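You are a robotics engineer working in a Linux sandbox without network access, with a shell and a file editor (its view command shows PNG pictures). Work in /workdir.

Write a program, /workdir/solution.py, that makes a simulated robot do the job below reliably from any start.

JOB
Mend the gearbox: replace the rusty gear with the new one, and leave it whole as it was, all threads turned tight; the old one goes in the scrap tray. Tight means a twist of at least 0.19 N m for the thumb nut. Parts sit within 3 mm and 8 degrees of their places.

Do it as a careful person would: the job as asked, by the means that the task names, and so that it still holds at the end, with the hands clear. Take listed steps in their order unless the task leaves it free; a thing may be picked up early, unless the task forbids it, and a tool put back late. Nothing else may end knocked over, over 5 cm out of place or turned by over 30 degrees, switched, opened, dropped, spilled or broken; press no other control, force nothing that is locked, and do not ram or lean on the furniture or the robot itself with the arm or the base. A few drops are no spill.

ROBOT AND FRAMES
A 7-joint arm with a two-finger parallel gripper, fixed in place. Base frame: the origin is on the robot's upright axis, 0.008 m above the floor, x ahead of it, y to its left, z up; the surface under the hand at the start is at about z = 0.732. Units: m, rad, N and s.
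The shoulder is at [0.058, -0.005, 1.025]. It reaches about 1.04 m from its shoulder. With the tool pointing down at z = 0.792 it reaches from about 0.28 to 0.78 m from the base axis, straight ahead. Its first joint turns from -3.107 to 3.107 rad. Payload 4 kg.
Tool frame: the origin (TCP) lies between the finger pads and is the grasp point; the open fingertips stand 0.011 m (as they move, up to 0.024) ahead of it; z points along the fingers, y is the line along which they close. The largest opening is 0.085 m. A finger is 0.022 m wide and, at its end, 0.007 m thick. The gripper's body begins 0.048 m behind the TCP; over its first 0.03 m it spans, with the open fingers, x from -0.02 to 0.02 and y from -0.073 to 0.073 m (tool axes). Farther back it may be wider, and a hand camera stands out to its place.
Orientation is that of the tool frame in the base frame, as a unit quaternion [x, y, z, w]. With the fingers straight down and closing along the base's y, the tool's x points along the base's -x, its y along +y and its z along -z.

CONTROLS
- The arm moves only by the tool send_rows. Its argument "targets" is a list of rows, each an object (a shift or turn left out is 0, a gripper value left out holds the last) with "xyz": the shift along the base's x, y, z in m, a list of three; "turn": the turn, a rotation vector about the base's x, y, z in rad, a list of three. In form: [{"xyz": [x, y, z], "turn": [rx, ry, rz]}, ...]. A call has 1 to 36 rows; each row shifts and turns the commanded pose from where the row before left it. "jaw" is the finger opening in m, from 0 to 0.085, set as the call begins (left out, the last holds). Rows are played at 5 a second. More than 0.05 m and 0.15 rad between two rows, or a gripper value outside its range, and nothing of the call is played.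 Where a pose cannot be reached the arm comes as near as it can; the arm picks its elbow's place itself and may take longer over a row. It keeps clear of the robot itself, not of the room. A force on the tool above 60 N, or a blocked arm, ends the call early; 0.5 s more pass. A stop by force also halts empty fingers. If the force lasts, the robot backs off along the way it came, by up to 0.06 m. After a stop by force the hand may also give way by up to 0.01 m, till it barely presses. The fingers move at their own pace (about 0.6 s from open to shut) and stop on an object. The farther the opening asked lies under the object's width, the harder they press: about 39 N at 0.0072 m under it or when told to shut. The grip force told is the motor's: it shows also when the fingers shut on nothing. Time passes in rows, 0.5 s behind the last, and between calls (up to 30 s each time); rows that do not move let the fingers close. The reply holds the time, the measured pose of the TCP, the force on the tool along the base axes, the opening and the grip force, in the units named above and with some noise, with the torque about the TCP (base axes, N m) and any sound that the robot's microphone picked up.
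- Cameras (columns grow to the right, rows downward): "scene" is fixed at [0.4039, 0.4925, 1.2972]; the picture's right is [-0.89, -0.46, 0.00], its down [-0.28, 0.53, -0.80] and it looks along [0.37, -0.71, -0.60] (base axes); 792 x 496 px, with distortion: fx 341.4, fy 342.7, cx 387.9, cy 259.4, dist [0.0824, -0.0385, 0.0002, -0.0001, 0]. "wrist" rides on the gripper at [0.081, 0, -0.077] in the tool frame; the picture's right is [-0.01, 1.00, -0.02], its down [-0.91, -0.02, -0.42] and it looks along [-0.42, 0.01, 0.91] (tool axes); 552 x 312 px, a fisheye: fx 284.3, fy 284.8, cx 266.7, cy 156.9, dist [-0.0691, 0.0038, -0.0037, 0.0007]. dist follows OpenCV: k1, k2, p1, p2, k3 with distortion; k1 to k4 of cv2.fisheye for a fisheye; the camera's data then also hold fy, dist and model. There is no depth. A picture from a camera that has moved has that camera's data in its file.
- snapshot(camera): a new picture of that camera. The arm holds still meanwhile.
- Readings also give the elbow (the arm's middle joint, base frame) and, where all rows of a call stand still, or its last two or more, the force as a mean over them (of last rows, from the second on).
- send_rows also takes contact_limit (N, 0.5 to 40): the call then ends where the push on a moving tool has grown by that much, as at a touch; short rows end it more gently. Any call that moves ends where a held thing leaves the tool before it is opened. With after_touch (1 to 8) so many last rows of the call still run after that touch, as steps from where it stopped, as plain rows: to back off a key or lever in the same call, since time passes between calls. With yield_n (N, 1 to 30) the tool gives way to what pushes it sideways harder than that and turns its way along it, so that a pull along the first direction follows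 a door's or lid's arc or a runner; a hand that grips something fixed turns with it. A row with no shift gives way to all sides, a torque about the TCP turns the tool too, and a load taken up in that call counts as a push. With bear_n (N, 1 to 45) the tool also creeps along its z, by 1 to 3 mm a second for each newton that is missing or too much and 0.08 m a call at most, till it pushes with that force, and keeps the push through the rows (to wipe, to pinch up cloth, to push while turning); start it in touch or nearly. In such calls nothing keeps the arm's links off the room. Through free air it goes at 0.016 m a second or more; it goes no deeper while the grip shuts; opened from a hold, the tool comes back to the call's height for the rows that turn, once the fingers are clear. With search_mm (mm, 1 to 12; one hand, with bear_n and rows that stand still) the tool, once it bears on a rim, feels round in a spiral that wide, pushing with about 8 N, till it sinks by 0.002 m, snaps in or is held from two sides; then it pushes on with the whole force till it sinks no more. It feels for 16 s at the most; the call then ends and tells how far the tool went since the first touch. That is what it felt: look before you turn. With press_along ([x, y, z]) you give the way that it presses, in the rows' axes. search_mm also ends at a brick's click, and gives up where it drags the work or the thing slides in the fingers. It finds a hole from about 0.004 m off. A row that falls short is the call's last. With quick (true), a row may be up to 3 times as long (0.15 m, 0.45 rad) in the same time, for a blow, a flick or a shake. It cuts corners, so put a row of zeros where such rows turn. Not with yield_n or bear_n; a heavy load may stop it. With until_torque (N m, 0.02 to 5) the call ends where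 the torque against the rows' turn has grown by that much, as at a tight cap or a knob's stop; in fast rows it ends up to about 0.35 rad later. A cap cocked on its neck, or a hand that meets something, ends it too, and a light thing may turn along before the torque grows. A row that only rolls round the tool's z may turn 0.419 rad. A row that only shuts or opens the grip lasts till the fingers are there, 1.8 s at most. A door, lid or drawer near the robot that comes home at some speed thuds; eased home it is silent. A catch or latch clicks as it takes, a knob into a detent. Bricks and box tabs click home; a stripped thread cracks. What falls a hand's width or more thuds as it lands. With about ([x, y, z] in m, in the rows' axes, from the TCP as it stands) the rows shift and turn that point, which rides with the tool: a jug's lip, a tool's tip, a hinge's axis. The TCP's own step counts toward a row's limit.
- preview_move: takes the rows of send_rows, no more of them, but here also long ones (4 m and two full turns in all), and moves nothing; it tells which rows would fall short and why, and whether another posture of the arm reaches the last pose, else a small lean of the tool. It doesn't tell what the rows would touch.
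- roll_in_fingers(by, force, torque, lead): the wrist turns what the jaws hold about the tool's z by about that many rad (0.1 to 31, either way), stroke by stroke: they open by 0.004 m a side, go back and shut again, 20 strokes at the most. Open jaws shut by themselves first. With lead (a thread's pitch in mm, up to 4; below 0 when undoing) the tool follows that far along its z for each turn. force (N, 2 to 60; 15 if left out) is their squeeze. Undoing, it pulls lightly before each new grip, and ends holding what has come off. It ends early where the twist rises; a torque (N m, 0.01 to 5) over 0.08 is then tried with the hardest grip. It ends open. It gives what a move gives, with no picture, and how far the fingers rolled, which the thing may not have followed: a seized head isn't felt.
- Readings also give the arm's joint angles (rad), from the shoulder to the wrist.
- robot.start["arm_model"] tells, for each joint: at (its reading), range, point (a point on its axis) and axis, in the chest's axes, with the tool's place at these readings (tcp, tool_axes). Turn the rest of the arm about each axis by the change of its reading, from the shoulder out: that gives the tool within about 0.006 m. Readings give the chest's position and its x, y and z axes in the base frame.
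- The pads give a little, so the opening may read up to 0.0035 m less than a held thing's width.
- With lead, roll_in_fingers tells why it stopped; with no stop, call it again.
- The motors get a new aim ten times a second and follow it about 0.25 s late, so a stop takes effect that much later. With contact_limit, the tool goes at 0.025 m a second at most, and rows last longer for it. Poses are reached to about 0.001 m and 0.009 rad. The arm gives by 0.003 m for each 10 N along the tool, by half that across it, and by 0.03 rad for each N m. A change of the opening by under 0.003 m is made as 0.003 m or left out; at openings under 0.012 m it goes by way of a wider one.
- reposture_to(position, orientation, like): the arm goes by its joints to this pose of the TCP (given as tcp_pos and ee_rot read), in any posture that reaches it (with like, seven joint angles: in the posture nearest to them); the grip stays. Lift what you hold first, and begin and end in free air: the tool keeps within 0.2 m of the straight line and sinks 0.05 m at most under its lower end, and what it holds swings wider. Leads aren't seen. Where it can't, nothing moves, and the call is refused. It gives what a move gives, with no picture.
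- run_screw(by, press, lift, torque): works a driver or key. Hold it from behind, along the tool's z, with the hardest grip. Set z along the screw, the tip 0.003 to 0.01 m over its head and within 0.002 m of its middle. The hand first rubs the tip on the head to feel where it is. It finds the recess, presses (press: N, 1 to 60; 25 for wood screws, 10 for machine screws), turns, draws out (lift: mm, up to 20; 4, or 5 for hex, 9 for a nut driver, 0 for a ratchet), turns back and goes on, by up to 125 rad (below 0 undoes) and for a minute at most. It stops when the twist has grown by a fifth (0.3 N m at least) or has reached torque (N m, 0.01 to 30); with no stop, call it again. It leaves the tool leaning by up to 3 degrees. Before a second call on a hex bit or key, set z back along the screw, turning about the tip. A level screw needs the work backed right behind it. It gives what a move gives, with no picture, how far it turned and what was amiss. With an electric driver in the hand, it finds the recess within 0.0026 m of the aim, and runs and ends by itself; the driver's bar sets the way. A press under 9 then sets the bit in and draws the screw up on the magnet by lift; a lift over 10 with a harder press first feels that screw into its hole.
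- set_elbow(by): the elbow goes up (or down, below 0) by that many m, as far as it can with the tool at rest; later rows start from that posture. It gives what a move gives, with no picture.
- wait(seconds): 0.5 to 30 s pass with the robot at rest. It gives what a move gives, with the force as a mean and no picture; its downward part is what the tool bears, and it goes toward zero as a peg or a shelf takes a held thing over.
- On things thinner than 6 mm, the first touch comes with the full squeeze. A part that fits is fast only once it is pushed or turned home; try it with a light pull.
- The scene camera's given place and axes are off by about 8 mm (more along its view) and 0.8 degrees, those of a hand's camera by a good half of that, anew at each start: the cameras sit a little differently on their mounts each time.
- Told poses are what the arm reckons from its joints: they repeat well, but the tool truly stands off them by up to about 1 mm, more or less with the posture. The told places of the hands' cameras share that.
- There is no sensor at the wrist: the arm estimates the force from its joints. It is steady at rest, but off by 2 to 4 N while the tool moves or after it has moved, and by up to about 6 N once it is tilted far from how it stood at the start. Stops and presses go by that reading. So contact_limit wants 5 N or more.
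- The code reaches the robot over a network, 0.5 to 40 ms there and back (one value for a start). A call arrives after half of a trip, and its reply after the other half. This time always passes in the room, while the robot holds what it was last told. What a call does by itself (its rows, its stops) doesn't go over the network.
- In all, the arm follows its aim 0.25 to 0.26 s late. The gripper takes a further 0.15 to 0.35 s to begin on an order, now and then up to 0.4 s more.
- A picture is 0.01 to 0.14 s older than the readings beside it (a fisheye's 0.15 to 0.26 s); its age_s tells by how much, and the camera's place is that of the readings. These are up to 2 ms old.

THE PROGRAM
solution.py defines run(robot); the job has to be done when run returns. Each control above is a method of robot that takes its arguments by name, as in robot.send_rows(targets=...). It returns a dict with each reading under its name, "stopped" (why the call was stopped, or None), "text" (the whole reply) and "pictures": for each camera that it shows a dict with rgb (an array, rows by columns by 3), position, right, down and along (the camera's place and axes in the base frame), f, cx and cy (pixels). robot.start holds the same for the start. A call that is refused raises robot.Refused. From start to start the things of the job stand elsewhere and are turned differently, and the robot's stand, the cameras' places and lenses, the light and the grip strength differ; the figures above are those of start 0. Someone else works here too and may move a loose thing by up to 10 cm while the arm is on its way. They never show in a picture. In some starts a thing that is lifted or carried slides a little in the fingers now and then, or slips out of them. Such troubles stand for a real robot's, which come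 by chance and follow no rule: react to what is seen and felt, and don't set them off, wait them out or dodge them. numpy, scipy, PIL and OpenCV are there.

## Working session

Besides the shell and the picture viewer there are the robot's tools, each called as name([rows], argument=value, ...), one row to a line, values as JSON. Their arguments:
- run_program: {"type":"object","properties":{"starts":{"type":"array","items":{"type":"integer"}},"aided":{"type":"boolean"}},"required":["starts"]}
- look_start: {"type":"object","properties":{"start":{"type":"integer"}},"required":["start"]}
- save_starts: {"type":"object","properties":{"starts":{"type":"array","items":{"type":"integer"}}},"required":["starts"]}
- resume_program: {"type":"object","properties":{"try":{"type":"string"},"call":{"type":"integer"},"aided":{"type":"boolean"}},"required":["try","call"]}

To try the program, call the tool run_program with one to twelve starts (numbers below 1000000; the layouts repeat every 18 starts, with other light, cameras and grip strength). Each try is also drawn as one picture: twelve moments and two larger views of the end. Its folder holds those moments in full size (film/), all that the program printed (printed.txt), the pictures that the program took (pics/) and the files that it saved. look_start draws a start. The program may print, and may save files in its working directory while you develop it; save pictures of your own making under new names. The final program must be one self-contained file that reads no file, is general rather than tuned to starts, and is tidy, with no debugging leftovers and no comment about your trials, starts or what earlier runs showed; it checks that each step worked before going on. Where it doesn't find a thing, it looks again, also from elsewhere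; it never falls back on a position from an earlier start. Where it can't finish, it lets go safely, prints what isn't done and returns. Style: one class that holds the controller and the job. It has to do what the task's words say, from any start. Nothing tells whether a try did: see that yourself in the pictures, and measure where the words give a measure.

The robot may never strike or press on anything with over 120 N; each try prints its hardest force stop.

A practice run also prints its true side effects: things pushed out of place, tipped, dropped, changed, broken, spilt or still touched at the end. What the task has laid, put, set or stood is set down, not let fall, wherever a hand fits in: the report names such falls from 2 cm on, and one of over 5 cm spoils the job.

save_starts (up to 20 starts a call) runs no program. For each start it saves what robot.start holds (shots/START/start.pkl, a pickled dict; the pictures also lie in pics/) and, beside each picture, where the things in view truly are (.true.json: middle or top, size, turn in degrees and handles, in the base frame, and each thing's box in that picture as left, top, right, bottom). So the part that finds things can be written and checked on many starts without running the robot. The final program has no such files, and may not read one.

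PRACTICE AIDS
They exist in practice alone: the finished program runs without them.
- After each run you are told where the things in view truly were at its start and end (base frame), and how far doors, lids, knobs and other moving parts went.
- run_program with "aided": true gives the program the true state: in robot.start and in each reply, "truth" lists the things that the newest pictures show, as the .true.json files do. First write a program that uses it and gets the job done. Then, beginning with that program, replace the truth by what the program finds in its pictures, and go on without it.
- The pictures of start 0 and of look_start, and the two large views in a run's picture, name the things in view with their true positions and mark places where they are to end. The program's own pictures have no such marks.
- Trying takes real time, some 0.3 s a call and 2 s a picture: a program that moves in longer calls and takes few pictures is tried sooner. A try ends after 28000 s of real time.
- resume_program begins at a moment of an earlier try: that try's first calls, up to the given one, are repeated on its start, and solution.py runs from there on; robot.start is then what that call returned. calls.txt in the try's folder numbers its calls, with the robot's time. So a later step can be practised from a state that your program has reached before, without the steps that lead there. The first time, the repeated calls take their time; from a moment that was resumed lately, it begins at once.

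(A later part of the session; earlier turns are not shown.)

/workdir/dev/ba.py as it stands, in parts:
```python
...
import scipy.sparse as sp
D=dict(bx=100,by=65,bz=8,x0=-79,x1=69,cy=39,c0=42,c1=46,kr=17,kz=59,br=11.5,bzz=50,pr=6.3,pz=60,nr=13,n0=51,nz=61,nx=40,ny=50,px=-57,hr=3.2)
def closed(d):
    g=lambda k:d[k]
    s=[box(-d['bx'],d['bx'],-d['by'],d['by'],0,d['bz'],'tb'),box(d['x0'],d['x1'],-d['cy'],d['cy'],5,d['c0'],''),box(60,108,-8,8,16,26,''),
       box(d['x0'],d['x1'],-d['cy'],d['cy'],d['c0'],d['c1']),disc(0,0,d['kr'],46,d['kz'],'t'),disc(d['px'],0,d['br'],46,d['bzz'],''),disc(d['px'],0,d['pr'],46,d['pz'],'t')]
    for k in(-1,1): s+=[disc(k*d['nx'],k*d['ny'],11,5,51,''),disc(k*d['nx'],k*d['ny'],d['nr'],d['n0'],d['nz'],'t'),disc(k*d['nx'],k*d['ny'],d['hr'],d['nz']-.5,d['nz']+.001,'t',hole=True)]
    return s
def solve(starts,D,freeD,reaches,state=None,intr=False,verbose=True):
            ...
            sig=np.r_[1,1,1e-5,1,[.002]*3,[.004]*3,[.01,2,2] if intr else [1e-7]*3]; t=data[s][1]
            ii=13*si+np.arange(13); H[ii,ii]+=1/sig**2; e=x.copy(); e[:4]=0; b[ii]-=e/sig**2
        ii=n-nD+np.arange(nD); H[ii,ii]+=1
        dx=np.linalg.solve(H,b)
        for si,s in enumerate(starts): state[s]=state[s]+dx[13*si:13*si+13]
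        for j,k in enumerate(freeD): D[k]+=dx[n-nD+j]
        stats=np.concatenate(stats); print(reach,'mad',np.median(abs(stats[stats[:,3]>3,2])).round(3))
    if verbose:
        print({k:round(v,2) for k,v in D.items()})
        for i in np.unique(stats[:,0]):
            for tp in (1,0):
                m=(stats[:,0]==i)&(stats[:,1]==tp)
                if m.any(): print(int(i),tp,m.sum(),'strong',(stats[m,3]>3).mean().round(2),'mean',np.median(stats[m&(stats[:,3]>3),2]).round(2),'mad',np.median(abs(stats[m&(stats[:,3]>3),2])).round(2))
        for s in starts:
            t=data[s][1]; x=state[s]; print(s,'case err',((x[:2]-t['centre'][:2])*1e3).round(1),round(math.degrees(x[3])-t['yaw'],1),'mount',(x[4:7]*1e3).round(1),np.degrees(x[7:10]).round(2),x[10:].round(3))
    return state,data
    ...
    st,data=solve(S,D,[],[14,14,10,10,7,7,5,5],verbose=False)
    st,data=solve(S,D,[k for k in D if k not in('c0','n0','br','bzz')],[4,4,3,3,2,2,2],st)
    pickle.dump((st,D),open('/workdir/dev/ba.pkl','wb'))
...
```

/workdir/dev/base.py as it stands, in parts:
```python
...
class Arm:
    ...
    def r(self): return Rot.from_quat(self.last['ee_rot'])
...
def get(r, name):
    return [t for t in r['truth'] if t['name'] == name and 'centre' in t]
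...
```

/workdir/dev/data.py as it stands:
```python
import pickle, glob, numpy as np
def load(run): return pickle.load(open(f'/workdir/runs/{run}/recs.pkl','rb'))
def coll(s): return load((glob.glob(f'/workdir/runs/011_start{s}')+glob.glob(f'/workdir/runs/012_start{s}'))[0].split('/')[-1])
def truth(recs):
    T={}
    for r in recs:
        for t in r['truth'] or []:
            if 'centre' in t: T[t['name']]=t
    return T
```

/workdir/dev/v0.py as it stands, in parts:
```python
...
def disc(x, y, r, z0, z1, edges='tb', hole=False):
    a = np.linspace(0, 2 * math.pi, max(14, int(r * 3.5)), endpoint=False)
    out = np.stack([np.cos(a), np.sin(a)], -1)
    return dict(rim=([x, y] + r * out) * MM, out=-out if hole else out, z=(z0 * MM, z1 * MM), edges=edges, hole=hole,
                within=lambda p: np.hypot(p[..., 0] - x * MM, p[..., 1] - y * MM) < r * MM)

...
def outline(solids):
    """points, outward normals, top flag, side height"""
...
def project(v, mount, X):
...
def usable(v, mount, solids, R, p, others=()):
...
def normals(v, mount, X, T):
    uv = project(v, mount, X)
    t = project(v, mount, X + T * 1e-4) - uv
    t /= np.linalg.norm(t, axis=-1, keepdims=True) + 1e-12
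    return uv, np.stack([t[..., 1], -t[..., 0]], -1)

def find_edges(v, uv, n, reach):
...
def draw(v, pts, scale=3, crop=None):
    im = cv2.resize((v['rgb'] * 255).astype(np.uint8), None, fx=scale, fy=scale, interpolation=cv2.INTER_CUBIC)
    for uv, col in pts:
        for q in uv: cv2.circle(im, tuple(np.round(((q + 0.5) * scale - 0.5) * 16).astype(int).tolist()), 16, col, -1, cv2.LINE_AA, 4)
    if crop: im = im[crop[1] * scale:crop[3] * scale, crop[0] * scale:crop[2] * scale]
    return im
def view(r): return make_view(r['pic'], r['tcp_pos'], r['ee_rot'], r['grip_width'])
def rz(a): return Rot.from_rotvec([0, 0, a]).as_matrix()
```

View /workdir/pics/a.png

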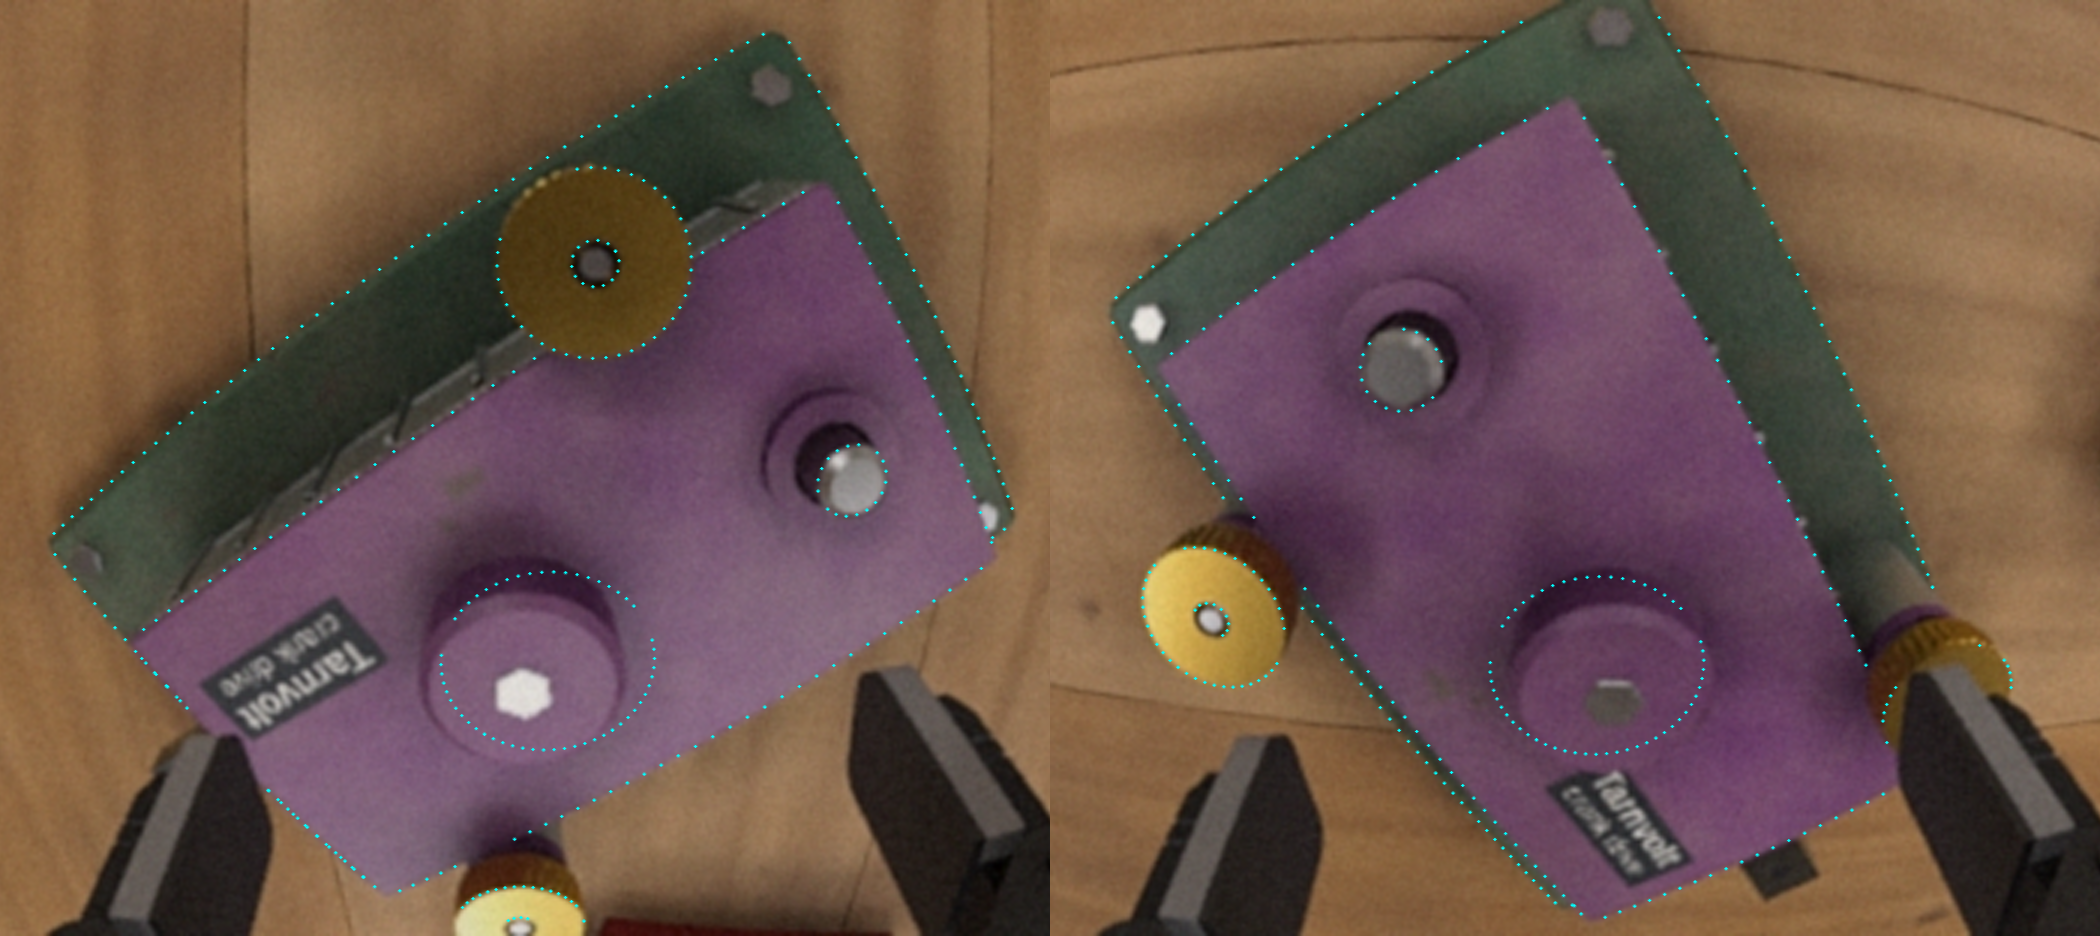

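```bash
cd /workdir; sed -i "s/D=dict(bx=100,/D=dict(kx=4,bx=100,/; s/cy=39,/cy=40,/; s/disc(0,0,d\['kr'\]/disc(d['kx'],0,d['kr']/; s/not in('c0','n0'/not in('c1','n0'/; s/kr=17,/kr=16,/; s/max(14, int(r \* 3.5))/max(14, int(round(r) * 3.5))/" dev/ba.py dev/v0.py; sed -i "s/print({k:round(v,2)/print({k:round(float(v),2)/" dev/ba.py; python3 dev/ba.py | tail -31; python3 - <<'E'
import sys; sys.path.insert(0,'dev')
from ba import *
st,D=pickle.load(open('dev/ba.pkl','rb'))
for s in range(18):
    recs=coll(s); r=[r for r in recs if r['tag']=='touch'][0]; v=view(r); x=st[s]
    print(s, 'touch-T', round((r['tcp_pos'][2]-x[2])*1e3,1), 'mount in tool', (v['tool'].T@v['R'].T@x[4:7]*1e3).round(1), 'rel', (rz(x[3]).T@(np.array(r['tcp_pos'])-x[:3])*1e3).round(1))
E
```

```text
2 mad 0.224
2 mad 0.224
{'kx': 5.05, 'bx': 99.86, 'by': 64.83, 'bz': 8.34, 'x0': -78.97, 'x1': 69.02, 'cy': 39.98, 'c0': 44.1, 'c1': 46.0, 'kr': 16.72, 'kz': 58.63, 'br': 11.5, 'bzz': 50.0, 'pr': 5.95, 'pz': 58.54, 'nr': 13.07, 'n0': 51.0, 'nz': 61.28, 'nx': 39.95, 'ny': 49.91, 'px': -56.71, 'hr': 3.18}
0 1 11357 strong 0.99 mean -0.03 mad 0.19
0 0 1461 strong 1.0 mean 0.31 mad 0.32
3 1 10700 strong 1.0 mean -0.01 mad 0.18
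3 0 1883 strong 1.0 mean 0.04 mad 0.21
4 1 6670 strong 0.84 mean -0.05 mad 0.42
6 1 2170 strong 0.99 mean -0.0 mad 0.28
8 1 4407 strong 0.99 mean 0.01 mad 0.24
9 1 1215 strong 0.99 mean -0.02 mad 0.23
11 1 4473 strong 0.99 mean -0.04 mad 0.25
12 1 1227 strong 0.99 mean -0.01 mad 0.23
0 case err [-0.5 -0.2] -0.6 mount [-2.3 -3.  -2.4] [ 0.46  0.13 -0.05] [ 0.  0. -0.]
1 case err [ 0.1 -0.3] -0.6 mount [-0.6  2.6 -2.3] [ 0.19 -0.26 -0.16] [ 0. -0. -0.]
2 case err [0.4 0.4] -0.1 mount [ 3.   0.9 -4.8] [-0.25 -0.36 -0.11] [ 0. -0.  0.]
3 case err [ 0.7 -0.8] -0.7 mount [-1.   6.   5.4] [-0.08 -0.09 -0.04] [0. 0. 0.]
4 case err [-0.2  0.5] -0.4 mount [1.5 1.3 0.8] [0.27 0.38 0.21] [ 0.  0. -0.]
5 case err [0.2 1.6] 0.1 mount [-3.7  1.8  0.9] [0.65 0.17 0.11] [ 0.  0. -0.]
6 case err [-0.7 -0. ] -0.2 mount [-1.6 -4.4 -2.6] [-0.31  0.01 -0.04] [0. 0. 0.]
7 case err [ 1.2 -0.1] -0.3 mount [ 1.2 -0.9  3.4] [-0.21  0.04 -0.02] [0. 0. 0.]
8 case err [0.5 0.2] -0.0 mount [0.1 5.8 3.8] [0.24 0.06 0.03] [ 0.  0. -0.]
9 case err [0.  0.8] -0.6 mount [ 1.3 -2.5  3.2] [-0.47  0.09  0.12] [-0.  0.  0.]
10 case err [-0.4  0.4] 0.1 mount [0.3 2.6 0.3] [ 0.08  0.32 -0.07] [-0.  0. -0.]
11 case err [-1.2  0.6] -0.1 mount [-5.1 -4.9  2.1] [-0.35  0.07 -0.05] [0. 0. 0.]
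12 case err [-0.2  0.5] -0.5 mount [-0.8 -0.1  1.1] [0.26 0.06 0.03] [-0.  0. -0.]
13 case err [0.3 0. ] 0.5 mount [-4.1  3.6 -2.9] [-0.34 -0.37 -0.2 ] [-0. -0.  0.]
14 case err [ 0.1 -0.1] -0.2 mount [-7.8 -2.3 -6.5] [ 0.16  0.19 -0.02] [ 0.  0. -0.]
15 case err [-0.1  0.8] 0.6 mount [-1.2  0.8 -4.3] [ 0.36  0.19 -0.08] [ 0.  0. -0.]
16 case err [ 0.6 -0.2] -0.1 mount [ 3.5 -1.   5.1] [ 0.21 -0.01  0.13] [ 0. -0. -0.]
17 case err [-0.5 -1.6] 0.5 mount [ 3.4 -2.5 11. ] [-0.31 -0.2   0.08] [-0. -0.  0.]
0 touch-T 86.0 mount in tool [ 3.8 -2.3 -0.9] rel [-0.7  0.3 86. ]
1 touch-T 85.4 mount in tool [-1.5 -1.  -3.1] rel [-0.2 -0.8 85.4]
2 touch-T 85.5 mount in tool [ 1.2  3.1 -4.7] rel [-0.1 -0.4 85.5]
3 touch-T 85.3 mount in tool [-7.7 -0.6  2.7] rel [-0.8  0.1 85.3]
4 touch-T 85.5 mount in tool [-1.5  1.5  0.3] rel [-0.1  0.7 85.5]
5 touch-T 85.4 mount in tool [-1.6 -3.9 -0.1] rel [ 0.5 -1.1 85.4]
6 touch-T 85.6 mount in tool [ 5.1 -1.5 -0.9] rel [-0.1  0.8 85.6]
7 touch-T 85.8 mount in tool [-0.7  1.4  3.3] rel [-0.3 -0.9 85.8]
8 touch-T 85.5 mount in tool [-6.9  0.1  0.7] rel [-0.4  0.1 85.5]
9 touch-T 85.1 mount in tool [0.8 1.1 4. ] rel [ 0.8 -0.  85.1]
10 touch-T 85.8 mount in tool [-2.4  0.5 -0.7] rel [ 0.4  0.5 85.8]
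11 touch-T 83.5 mount in tool [ 3.  -5.7  3.6] rel [ 0.7  1.2 83.5]
12 touch-T 85.6 mount in tool [-0.5 -0.8  1. ] rel [ 0.5  0.8 85.6]
13 touch-T 85.7 mount in tool [-1.7 -3.7 -4.6] rel [ 0.1 -0.2 85.7]
14 touch-T 85.1 mount in tool [ 4.2 -7.9 -5.4] rel [ 0.1 -0.2 85.1]
15 touch-T 85.1 mount in tool [ 0.9 -1.4 -4.2] rel [ 0.1  0.3 85.1]
16 touch-T 85.4 mount in tool [-0.9  3.8  5. ] rel [ 0.1 -1.1 85.4]
17 touch-T 85.1 mount in tool [-1.7  2.7 11.3] rel [-0.9  0.9 85.1]
```

View /workdir/pics/a.png

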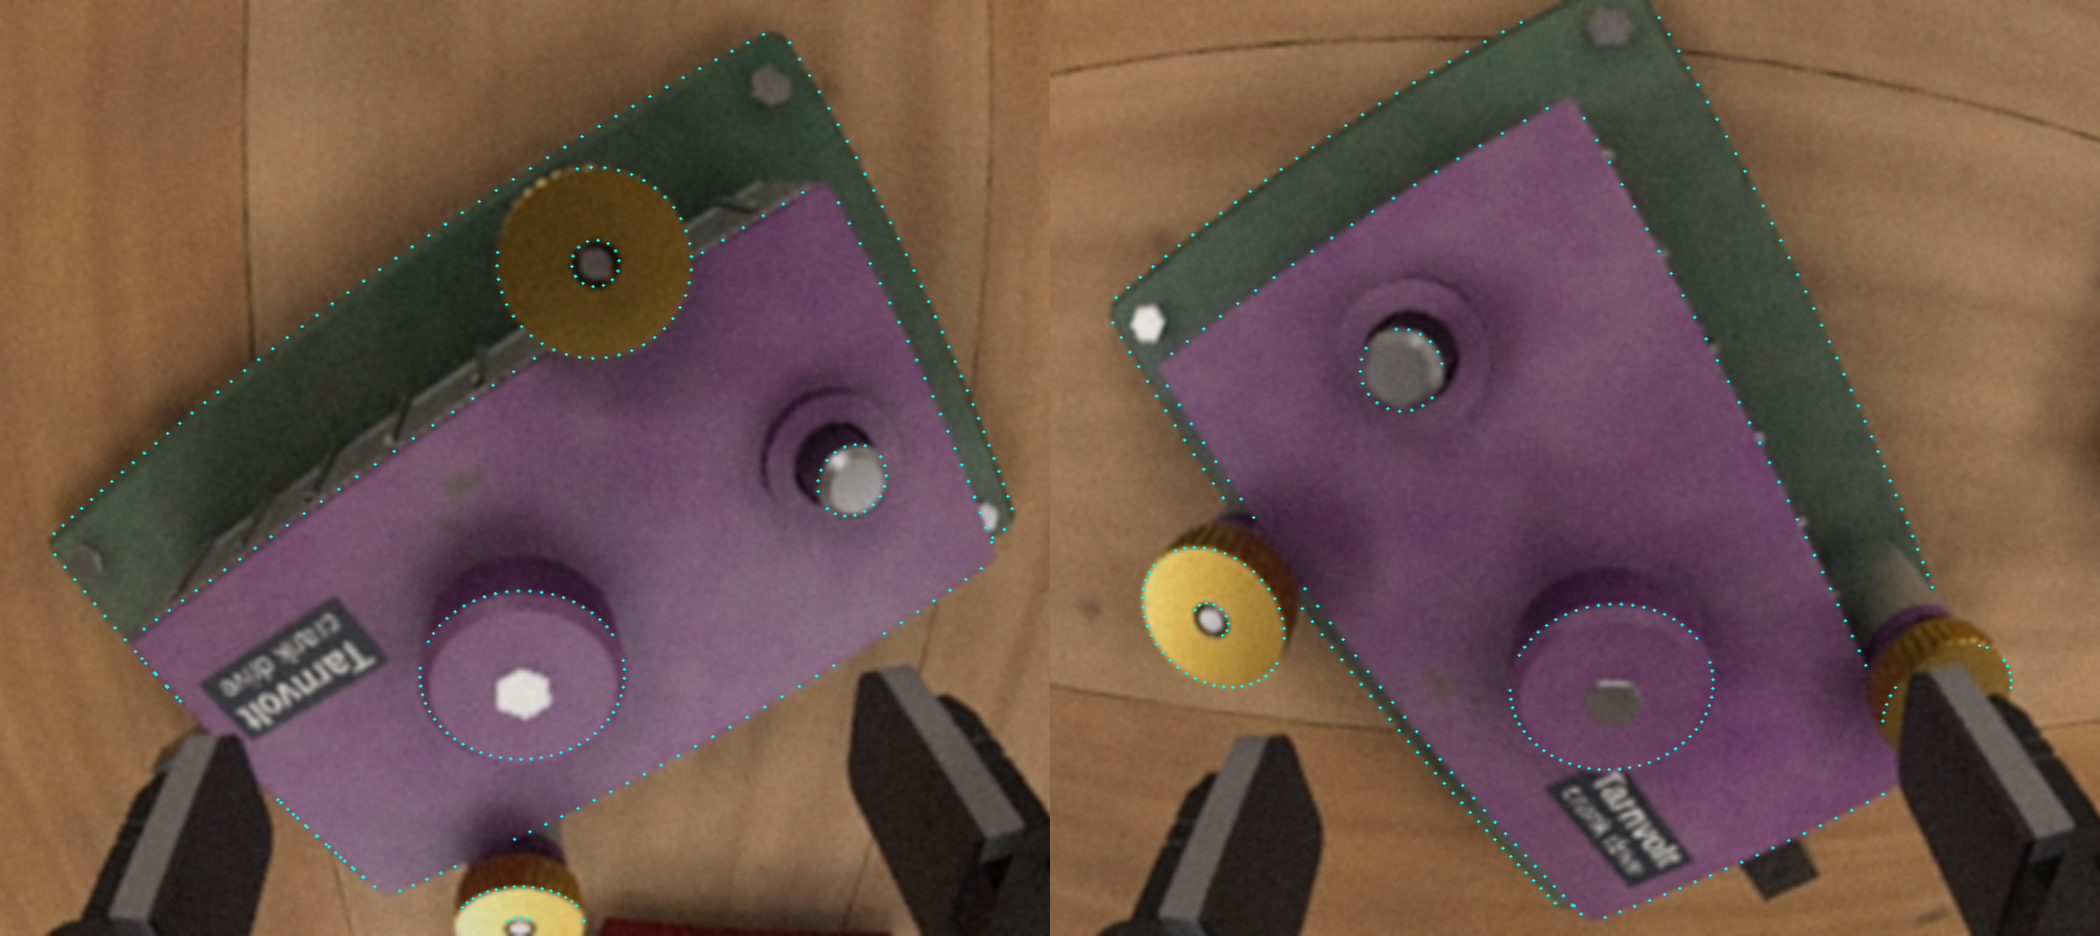

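```bash
cd /workdir; cat > dev/dims.py <<'E'
import sys; sys.path.insert(0,'/workdir/dev')
from data import *; from v0 import *
st,_=pickle.load(open('/workdir/dev/ba.pkl','rb'))
def dims(model,D,free,groups,reaches=(6,5,4,3,3,2,2,2),freepose=(0,1,2,3),sigz=1e-3):
    """groups: list of dict(views,mount,pose[4])"""
    for g in groups: g['z0']=g['pose'][2]
    for it,reach in enumerate(reaches):
        sol=model(D); P,N,top,tall,idx=outline(sol); fr=free if it>=2 else []; dP=[]
        for k in fr:
            d=dict(D); d[k]+=1e-4; o=outline(model(d))[0]; dP.append((o-P)/1e-4 if o.shape==P.shape else 0*P)
        nD=len(fr); n=4*len(groups)+nD; H=np.zeros((n,n)); b=np.zeros(n); stats=[]
        for gi,g in enumerate(groups):
            x=g['pose']; m=g['mount']
            for v in g['views']:
                R=rz(x[3]); ok=usable(v,m,sol,R,x[:3],g.get('others',()))
                if not ok.any(): continue
                uv,nn=normals(v,m,P[ok]@R.T+x[:3],np.cross([0,0,1],N[ok])@R.T)
                off,s=find_edges(v,uv,nn,reach); w=np.clip(s/6,0,1)**2/(1+(off/(reach/4))**2); J=[]
                for j in range(4):
                    y=x.copy(); y[j]+=1e-6; J.append(((project(v,m,P[ok]@rz(y[3]).T+y[:3])-uv)*nn).sum(1)/1e-6)
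                for d in dP: J.append(((project(v,m,(P+d*1e-2)[ok]@R.T+x[:3])-uv)*nn).sum(1)/1e-2)
                J=np.array(J).T; ii=np.r_[4*gi+np.arange(4),n-nD+np.arange(nD)].astype(int)
                H[np.ix_(ii,ii)]+=J.T@(J*w[:,None]); b[ii]+=J.T@(w*off); stats.append(np.c_[idx[ok],top[ok],off,s])
            sg=np.array([1,1,g.get('sigz',sigz),1.]); sg[[j for j in range(4) if j not in freepose]]=1e-8; ii=4*gi+np.arange(4); H[ii,ii]+=1/sg**2; b[4*gi+2]-=(x[2]-g['z0'])/sg[2]**2
        ii=n-nD+np.arange(nD); H[ii,ii]+=2
        dx=np.linalg.solve(H,b)
        for gi,g in enumerate(groups): g['pose']=g['pose']+dx[4*gi:4*gi+4]
        for j,k in enumerate(fr): D[k]+=dx[n-nD+j]
        stats=np.concatenate(stats)
    print({k:round(float(v),2) for k,v in D.items()})
    out=[]
    for i in np.unique(stats[:,0]):
        for tp in (1,0):
            m=(stats[:,0]==i)&(stats[:,1]==tp); k=m&(stats[:,3]>3)
            if k.any(): out.append(f"{int(i)}{'bt'[tp]} n{m.sum()} s{(stats[m,3]>3).mean():.2f} m{np.median(stats[k,2]):.2f} d{np.median(abs(stats[k,2])):.2f}")
    print(' | '.join(out))
def pic(model,D,g,k,half=(110,110),scale=3):
    v=g['views'][k]; x=g['pose']; sol=model(D); P=outline(sol)[0]; R=rz(x[3]); ok=usable(v,g['mount'],sol,R,x[:3],g.get('others',()))
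    uv=project(v,g['mount'],P[ok]@R.T+x[:3]); c=(uv.min(0)+uv.max(0))/2
    x0=int(np.clip(c[0]-half[0],0,552-2*half[0])); y0=int(np.clip(c[1]-half[1],0,312-2*half[1]))
    return draw(v,[(uv,(0,255,255))],scale,(x0,y0,x0+2*half[0],y0+2*half[1]))
E
cat > dev/d1.py <<'E'
from dims import *
R10=load('010_start0'); V=[view(r) for r in R10]; m=st[0][4:10]; case=st[0][:4].copy(); T=case[2]
def W(x,y,z): return np.r_[case[:3]+rz(case[3])@np.array([x,y,z])*1e-3,case[3]]
def opened(d):
    s=[box(-100,100,-65,65,0,8.2),box(d['x0'],d['x1'],-d['y'],d['y'],5,d['z'],'t'),box(d['i0'],d['i1'],-d['iy'],d['iy'],10,d['z']+1e-3,'t',hole=True),disc(-57,0,d['pr'],10,d['pz'],'t'),
       disc(d['bx'],0,d['br'],10,d['bz'],'t'),disc(d['px'],0,d['qr'],10,d['qz'],'t')]
    for k in(-1,1): s+=[disc(k*40,k*50,d['er'],5,d['ez'],'t'),disc(k*40,k*50,d['sr'],5,d['sz'],'t'),disc(-d['ox'],k*d['oy'],d['or'],5,d['oz'],'t')]
    return s
D=dict(x0=-79,x1=69,y=40,z=42.5,i0=-75,i1=65,iy=36,pr=6,pz=58.5,bx=-20,br=6.5,bz=39,px=32,qr=2.7,qz=38,er=10,ez=42.5,sr=2.6,sz=61,ox=90,oy=55,oz=11); D['or']=4.5
G=[dict(views=[V[i]],mount=m,pose=case.copy()) for i in (5,6,8,9,12,13,15,16,19,20)]
dims(opened,D,list(D),G)
print([((g['pose']-case)*1e3).round(1).tolist() for g in G])
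ims=[pic(opened,D,G[-1],0,(130,156),2)]
def rod(d):
    return [disc(0,0,d['R'],0,8),box(15,d['e']-4,-d['w'],d['w'],0,8,'t'),disc(d['e'],0,d['er'],0,d['ez']),disc(0,0,d['r'],-1e-3,8.001,hole=True),disc(d['e'],0,d['hr'],-1e-3,8.1,'t',hole=True)]
D=dict(R=20,r=15.5,e=46,w=4.5,er=8,hr=3.6,ez=8.01)
G=[dict(views=[V[15]],mount=m,pose=W(-14,0,27+25)),dict(views=[V[16]],mount=m,pose=W(-14,0,27+52.4)),dict(views=[V[i] for i in(5,6,12,13)],mount=m,pose=W(-14,0,27))]
dims(rod,D,['R','r','e','w','er','hr'],G); ims.append(pic(rod,D,G[0],0,(70,78),4)); print([(rz(case[3]).T@(g['pose'][:3]-case[:3])*1e3).round(1) for g in G])
def cover(d):
    s=[box(-79,69,-40,40,0,d['t']),disc(5,0,d['kr'],0,d['kz'],'t'),disc(-57,0,d['br'],0,d['bz'],'t'),disc(-57,0,d['hr'],-1,d['bz']+1e-3,'t',hole=True),disc(5,0,d['xr'],0,d['xz'],'t')]
    for k in(-1,1): s+=[disc(k*40,k*50,d['er'],0,d['t']),disc(k*40,k*50,d['eh'],-1e-3,d['t']+1e-3,'t',hole=True)]
    return s
D=dict(t=3.2,kr=16.7,kz=16,br=12,bz=7,hr=7.5,er=11,eh=3.8,xr=4.6,xz=19)
G=[dict(views=[V[0],V[1]],mount=m,pose=W(0,0,42.5),sigz=1e-5),dict(views=[V[2]],mount=m,pose=W(0,0,42.5+27.4)),dict(views=[V[3],V[4],V[32]],mount=m,pose=np.array([.4005,-.1006,T,case[3]]),sigz=1e-5)]
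dims(cover,D,list(D),G); ims.append(pic(cover,D,G[1],0,(150,156),2))
cv2.imwrite('/workdir/pics/a.png',np.hstack(ims)[...,::-1])
E
cd dev; python3 d1.py
```

```text
{'x0': -79.24, 'x1': 69.16, 'y': 39.59, 'z': 42.43, 'i0': -75.3, 'i1': 65.26, 'iy': 36.4, 'pr': 5.92, 'pz': 58.68, 'bx': -21.14, 'br': 6.5, 'bz': 40.87, 'px': 30.9, 'qr': 2.96, 'qz': 39.22, 'er': 10.62, 'ez': 41.97, 'sr': 2.48, 'sz': 60.57, 'ox': 89.97, 'oy': 55.19, 'oz': 10.16, 'or': 4.5}
0t n921 s1.00 m0.03 d0.14 | 1t n680 s0.99 m-0.00 d0.15 | 2t n619 s0.96 m-0.01 d0.32 | 3t n199 s0.99 m0.03 d0.41 | 4t n192 s0.95 m-0.29 d0.32 | 5t n112 s0.79 m-0.03 d0.31 | 6t n301 s1.00 m-0.01 d0.14 | 7t n140 s0.96 m0.02 d0.32 | 8t n81 s1.00 m0.26 d0.40 | 9t n7 s1.00 m0.09 d0.09 | 11t n81 s1.00 m0.41 d0.44
[[-0.6, -0.2, -0.2, 0.7], [0.2, -0.5, -0.0, -0.8], [-0.0, -0.6, -0.2, -1.0], [-0.7, -0.8, 0.1, -2.3], [-1.0, 0.6, -0.6, -0.6], [-0.2, -0.2, -0.4, -1.3], [0.1, -0.6, -0.4, -1.3], [-0.4, -0.5, 0.6, -1.9], [0.6, 0.6, -0.3, -2.7], [-0.5, -0.6, -0.2, -2.2]]
{'R': 19.99, 'r': 16.09, 'e': 46.19, 'w': 4.56, 'er': 8.78, 'hr': 4.76, 'ez': 8.01}
0t n293 s0.97 m-0.19 d0.42 | 0b n170 s0.83 m0.45 d0.55 | 1t n72 s0.99 m0.00 d0.62 | 2t n146 s0.99 m-0.13 d0.29 | 2b n48 s0.92 m0.59 d0.80 | 3t n294 s0.95 m0.00 d0.31 | 3b n178 s0.52 m0.14 d0.50 | 4t n90 s0.93 m0.10 d0.34
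[array([-13.5,   1.2,  51.8]), array([-13.8,   0. ,  79.3]), array([-13.7,  -0.2,  27. ])]
{'t': 3.51, 'kr': 16.88, 'kz': 16.19, 'br': 11.82, 'bz': 8.46, 'hr': 7.24, 'er': 11.01, 'eh': 3.42, 'xr': 4.62, 'xz': 19.26}
0t n396 s1.00 m-0.02 d0.39 | 0b n80 s1.00 m-0.14 d0.42 | 1t n266 s0.73 m0.01 d0.46 | 2t n169 s0.57 m-0.13 d0.64 | 3t n107 s0.97 m0.03 d0.61 | 4t n100 s1.00 m-0.02 d0.42 | 5t n132 s0.98 m-0.02 d0.47 | 5b n54 s0.98 m0.02 d0.51 | 6t n50 s0.96 m-0.17 d0.50 | 7t n11 s1.00 m0.31 d0.31 | 7b n13 s1.00 m-0.24 d0.51 | 8t n7 s1.00 m0.00 d0.17
```

View /workdir/pics/a.png

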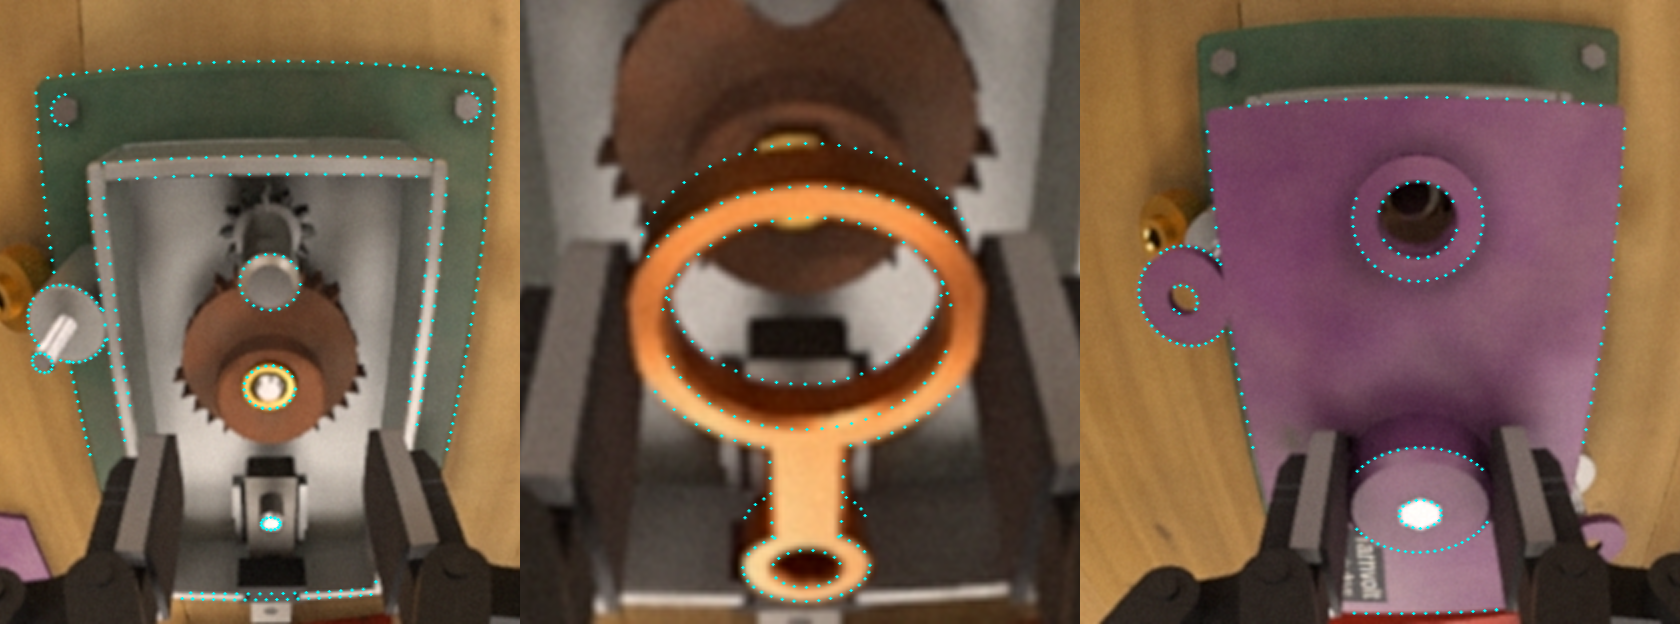

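```bash
cd /workdir/dev; cat > d2.py <<'E'
from dims import *
def gear(d):
    return [disc(0,0,d['R'],0,8,'t'),disc(d['e'],0,d['r'],0,d['z'],'t'),disc(0,0,d['h'],-1,d['z']+1e-3,'t',hole=True)]
D=dict(R=23.8,e=6,r=15,z=18,h=7.2)
G=[];S=[s for s in range(18) if s!=16]
for s in S:
    recs=coll(s); t=truth([r for r in recs if r['tag']=='gear'])['gear']
    G.append(dict(views=[view(r) for r in recs if r['tag']=='gear'],mount=st[s][4:10],pose=np.r_[t['centre'][:2],t['foot_top_z'][0],math.radians(t['yaw'])],t=t))
dims(gear,D,list(D),G,reaches=(4,4,3,3,2,2,2,2))
tiles=[]
for s,g in zip(S,G):
    x=g['pose']; a=np.linspace(0,2*math.pi,720,endpoint=False); out=[]
    for v in g['views'][:2]:
        P=np.stack([25.8*np.cos(a),25.8*np.sin(a),0*a+7],-1)*1e-3; uv=project(v,g['mount'],P@rz(x[3]).T+x[:3]).astype('f4')
        L=cv2.remap(v['lab'][...,0],uv[None,:,0],uv[None,:,1],cv2.INTER_LINEAR)[0]; F=np.fft.rfft(L); k=15+abs(F[15:60]).argmax(); out.append((int(k),round(-math.degrees(np.angle(-F[k]))/k,1)))
    print(s,((x[:3]-np.r_[g['t']['centre'][:2],g['t']['foot_top_z'][0]])*1e3).round(1),round(math.degrees(x[3])-g['t']['yaw'],1),out)
    v=g['views'][1]; gx=np.arange(-34,34,0.25)*1e-3; P=np.stack(list(np.meshgrid(gx,-gx))+[np.full((len(gx),len(gx)),0.008)],-1); uv=project(v,g['mount'],P@rz(x[3]).T+x[:3]).astype('f4')
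    tiles.append((cv2.remap(v['rgb'],uv[...,0],uv[...,1],cv2.INTER_CUBIC).clip(0,1)**0.7*255).astype('u1'))
R10=load('010_start0'); v=view(R10[20]); x=np.r_[st[0][:3]+rz(st[0][3])@[-.020,0,.019],st[0][3]]; uv=project(v,st[0][4:10],P@rz(x[3]).T+x[:3]).astype('f4')
tiles.append((cv2.remap(v['rgb'],uv[...,0],uv[...,1],cv2.INTER_CUBIC).clip(0,1)**0.7*255).astype('u1'))
cv2.imwrite('/workdir/pics/a.png',np.vstack([np.hstack(tiles[i:i+6]) for i in (0,6,12)])[...,::-1])
E
python3 d2.py; cd ..; python3 -c "
import sys; sys.path.insert(0,'dev')
from data import *
for n in ('009_start2','009_start4'):
  print([(i,x['tag'],x['tcp_pos'][2],x['grip_width']) for i,x in enumerate(load(n))])
"; ls runs/007_start0/pics
```

```text
{'R': 24.13, 'e': 5.9, 'r': 14.99, 'z': 17.78, 'h': 6.64}
0t n3900 s0.62 m-0.04 d0.33 | 1t n2509 s0.98 m0.01 d0.24 | 2t n554 s1.00 m-0.05 d0.32
0 [ 0.5 -0.4  0.2] -0.5 [(30, np.float64(-5.1)), (30, np.float64(-5.2))]
1 [-0.4 -0.5  0. ] 0.9 [(31, np.float64(-2.6)), (30, np.float64(4.6))]
2 [-0.4  0.4  0.4] -2.3 [(30, np.float64(-4.3)), (30, np.float64(-4.1))]
3 [ 0.8 -0.5 -0.2] 0.1 [(30, np.float64(5.3)), (30, np.float64(5.3))]
4 [-0.7 -0.1  0. ] -1.0 [(30, np.float64(-5.5)), (30, np.float64(-5.7))]
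5 [-0.   1.1 -0.1] -0.3 [(30, np.float64(6.0)), (30, np.float64(-6.0))]
6 [ 0.  -0.2  0.1] 0.3 [(30, np.float64(4.9)), (30, np.float64(4.9))]
7 [0.4 0.6 0.6] 0.0 [(30, np.float64(-5.7)), (30, np.float64(-5.9))]
8 [-0.  -0.2 -0.2] -0.5 [(30, np.float64(-5.5)), (30, np.float64(-5.5))]
9 [-0.4  0.2 -0.2] -0.2 [(30, np.float64(5.8)), (30, np.float64(5.6))]
10 [-0.2  0.6  0.3] -0.5 [(30, np.float64(-5.3)), (30, np.float64(-5.2))]
11 [-2.  -0.6 -0.2] -1.4 [(30, np.float64(-5.0)), (30, np.float64(-5.0))]
12 [-0.1  0.4  0. ] 0.3 [(30, np.float64(5.7)), (30, np.float64(5.5))]
13 [-0.3 -0.3 -0.1] -0.2 [(30, np.float64(-5.0)), (30, np.float64(-5.2))]
14 [-0.2 -0.3 -0.2] -0.7 [(30, np.float64(-5.4)), (30, np.float64(-5.3))]
15 [-0.6  1.4  0.1] 0.9 [(30, np.float64(5.7)), (30, np.float64(5.8))]
17 [-0.  -1.7 -0.5] 0.1 [(30, np.float64(5.9)), (30, np.float64(5.8))]
[(0, 'over', 1.0611, 0.0853), (1, 'over', 1.0595, 0.0853), (2, 'over', 1.0603, 0.0853), (3, 'gear', 0.9322, 0.0853), (4, 'gear', 0.8888, 0.0853), (5, 'cal', 0.9099, 0.0853), (6, 'cal', 0.8623, 0.0853), (7, 'cal', 0.8622, 0.0853), (8, 'cal', 0.8624, 0.0853), (9, 'cal', 0.8267, 0.0853), (10, 'cal', 0.8263, 0.0853), (11, 'nut', 0.833, 0.0355), (12, 'nut', 0.8051, 0.0355), (13, 'held', 0.8073, 0.0253)]
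[(0, 'over', 1.0597, 0.0853), (1, 'over', 1.0593, 0.0853), (2, 'over', 1.0596, 0.0853), (3, 'gear', 0.8894, 0.0853), (4, 'gear', 0.8084, 0.0853), (5, 'cal', 0.8717, 0.0853), (6, 'cal', 0.8697, 0.0853), (7, 'cal', 0.8709, 0.0853), (8, 'cal', 0.8714, 0.0853), (9, 'cal', 0.8352, 0.0853), (10, 'cal', 0.8359, 0.0853), (11, 'nut', 0.8409, 0.0363), (12, 'nut', 0.8135, 0.0363), (13, 'held', 0.823, 0.0252)]
000_scene.json
000_scene.png
000_wrist.json
000_wrist.png
011_wrist.json
011_wrist.png
018_wrist.json
018_wrist.png
030_wrist.json
030_wrist.png
036_wrist.json
036_wrist.png
038_wrist.json
038_wrist.png
041_wrist.json
041_wrist.png
```

View /workdir/pics/a.png

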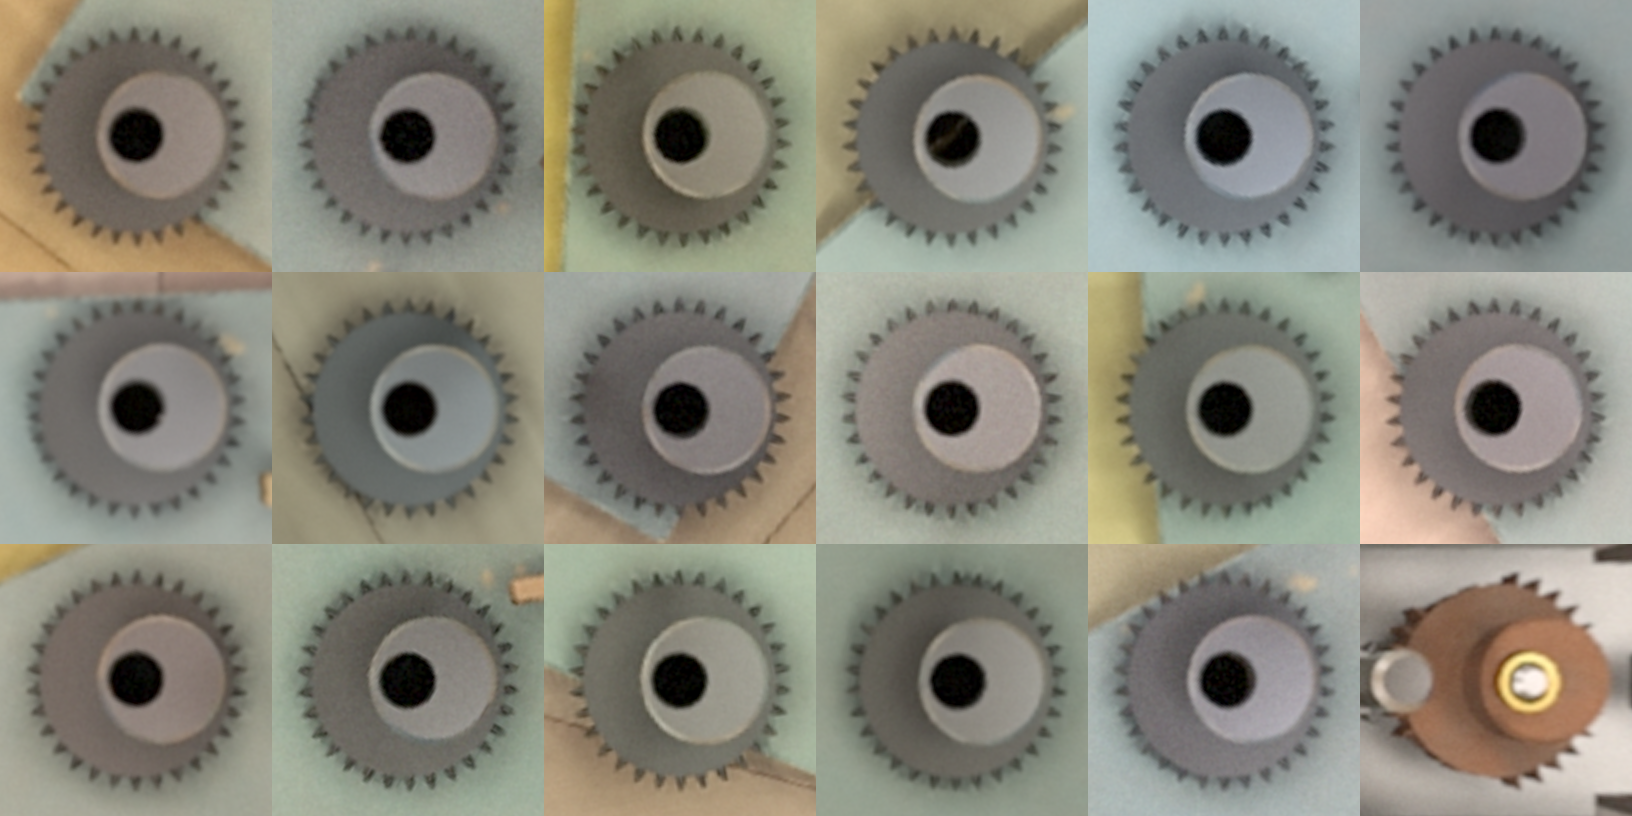

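```bash
cd /workdir; python3 - <<'E'
import sys; sys.path.insert(0,'dev')
from data import *
import cv2
def crop(im,x0,y0,s=4,w=130,h=130): return cv2.resize(np.asarray(im)[y0:y0+h,x0:x0+w],None,fx=s,fy=s,interpolation=cv2.INTER_CUBIC)
t=[]
for n in ('011','018','030','036','038','041'):
    im=cv2.imread(f'runs/007_start0/pics/{n}_wrist.png')[...,::-1]; t.append(cv2.resize(im,(520,294)))
a=np.vstack([np.hstack(t[:3]),np.hstack(t[3:])])
b=np.hstack([crop(load('009_start4')[13]['pic']['rgb'],205,175),crop(load('009_start2')[13]['pic']['rgb'],205,175),crop(cv2.imread('runs/007_start0/pics/030_wrist.png')[...,::-1],205,175)])
cv2.imwrite('pics/a.png',np.vstack([a,b])[...,::-1])
E
```

```text
(no output)
```

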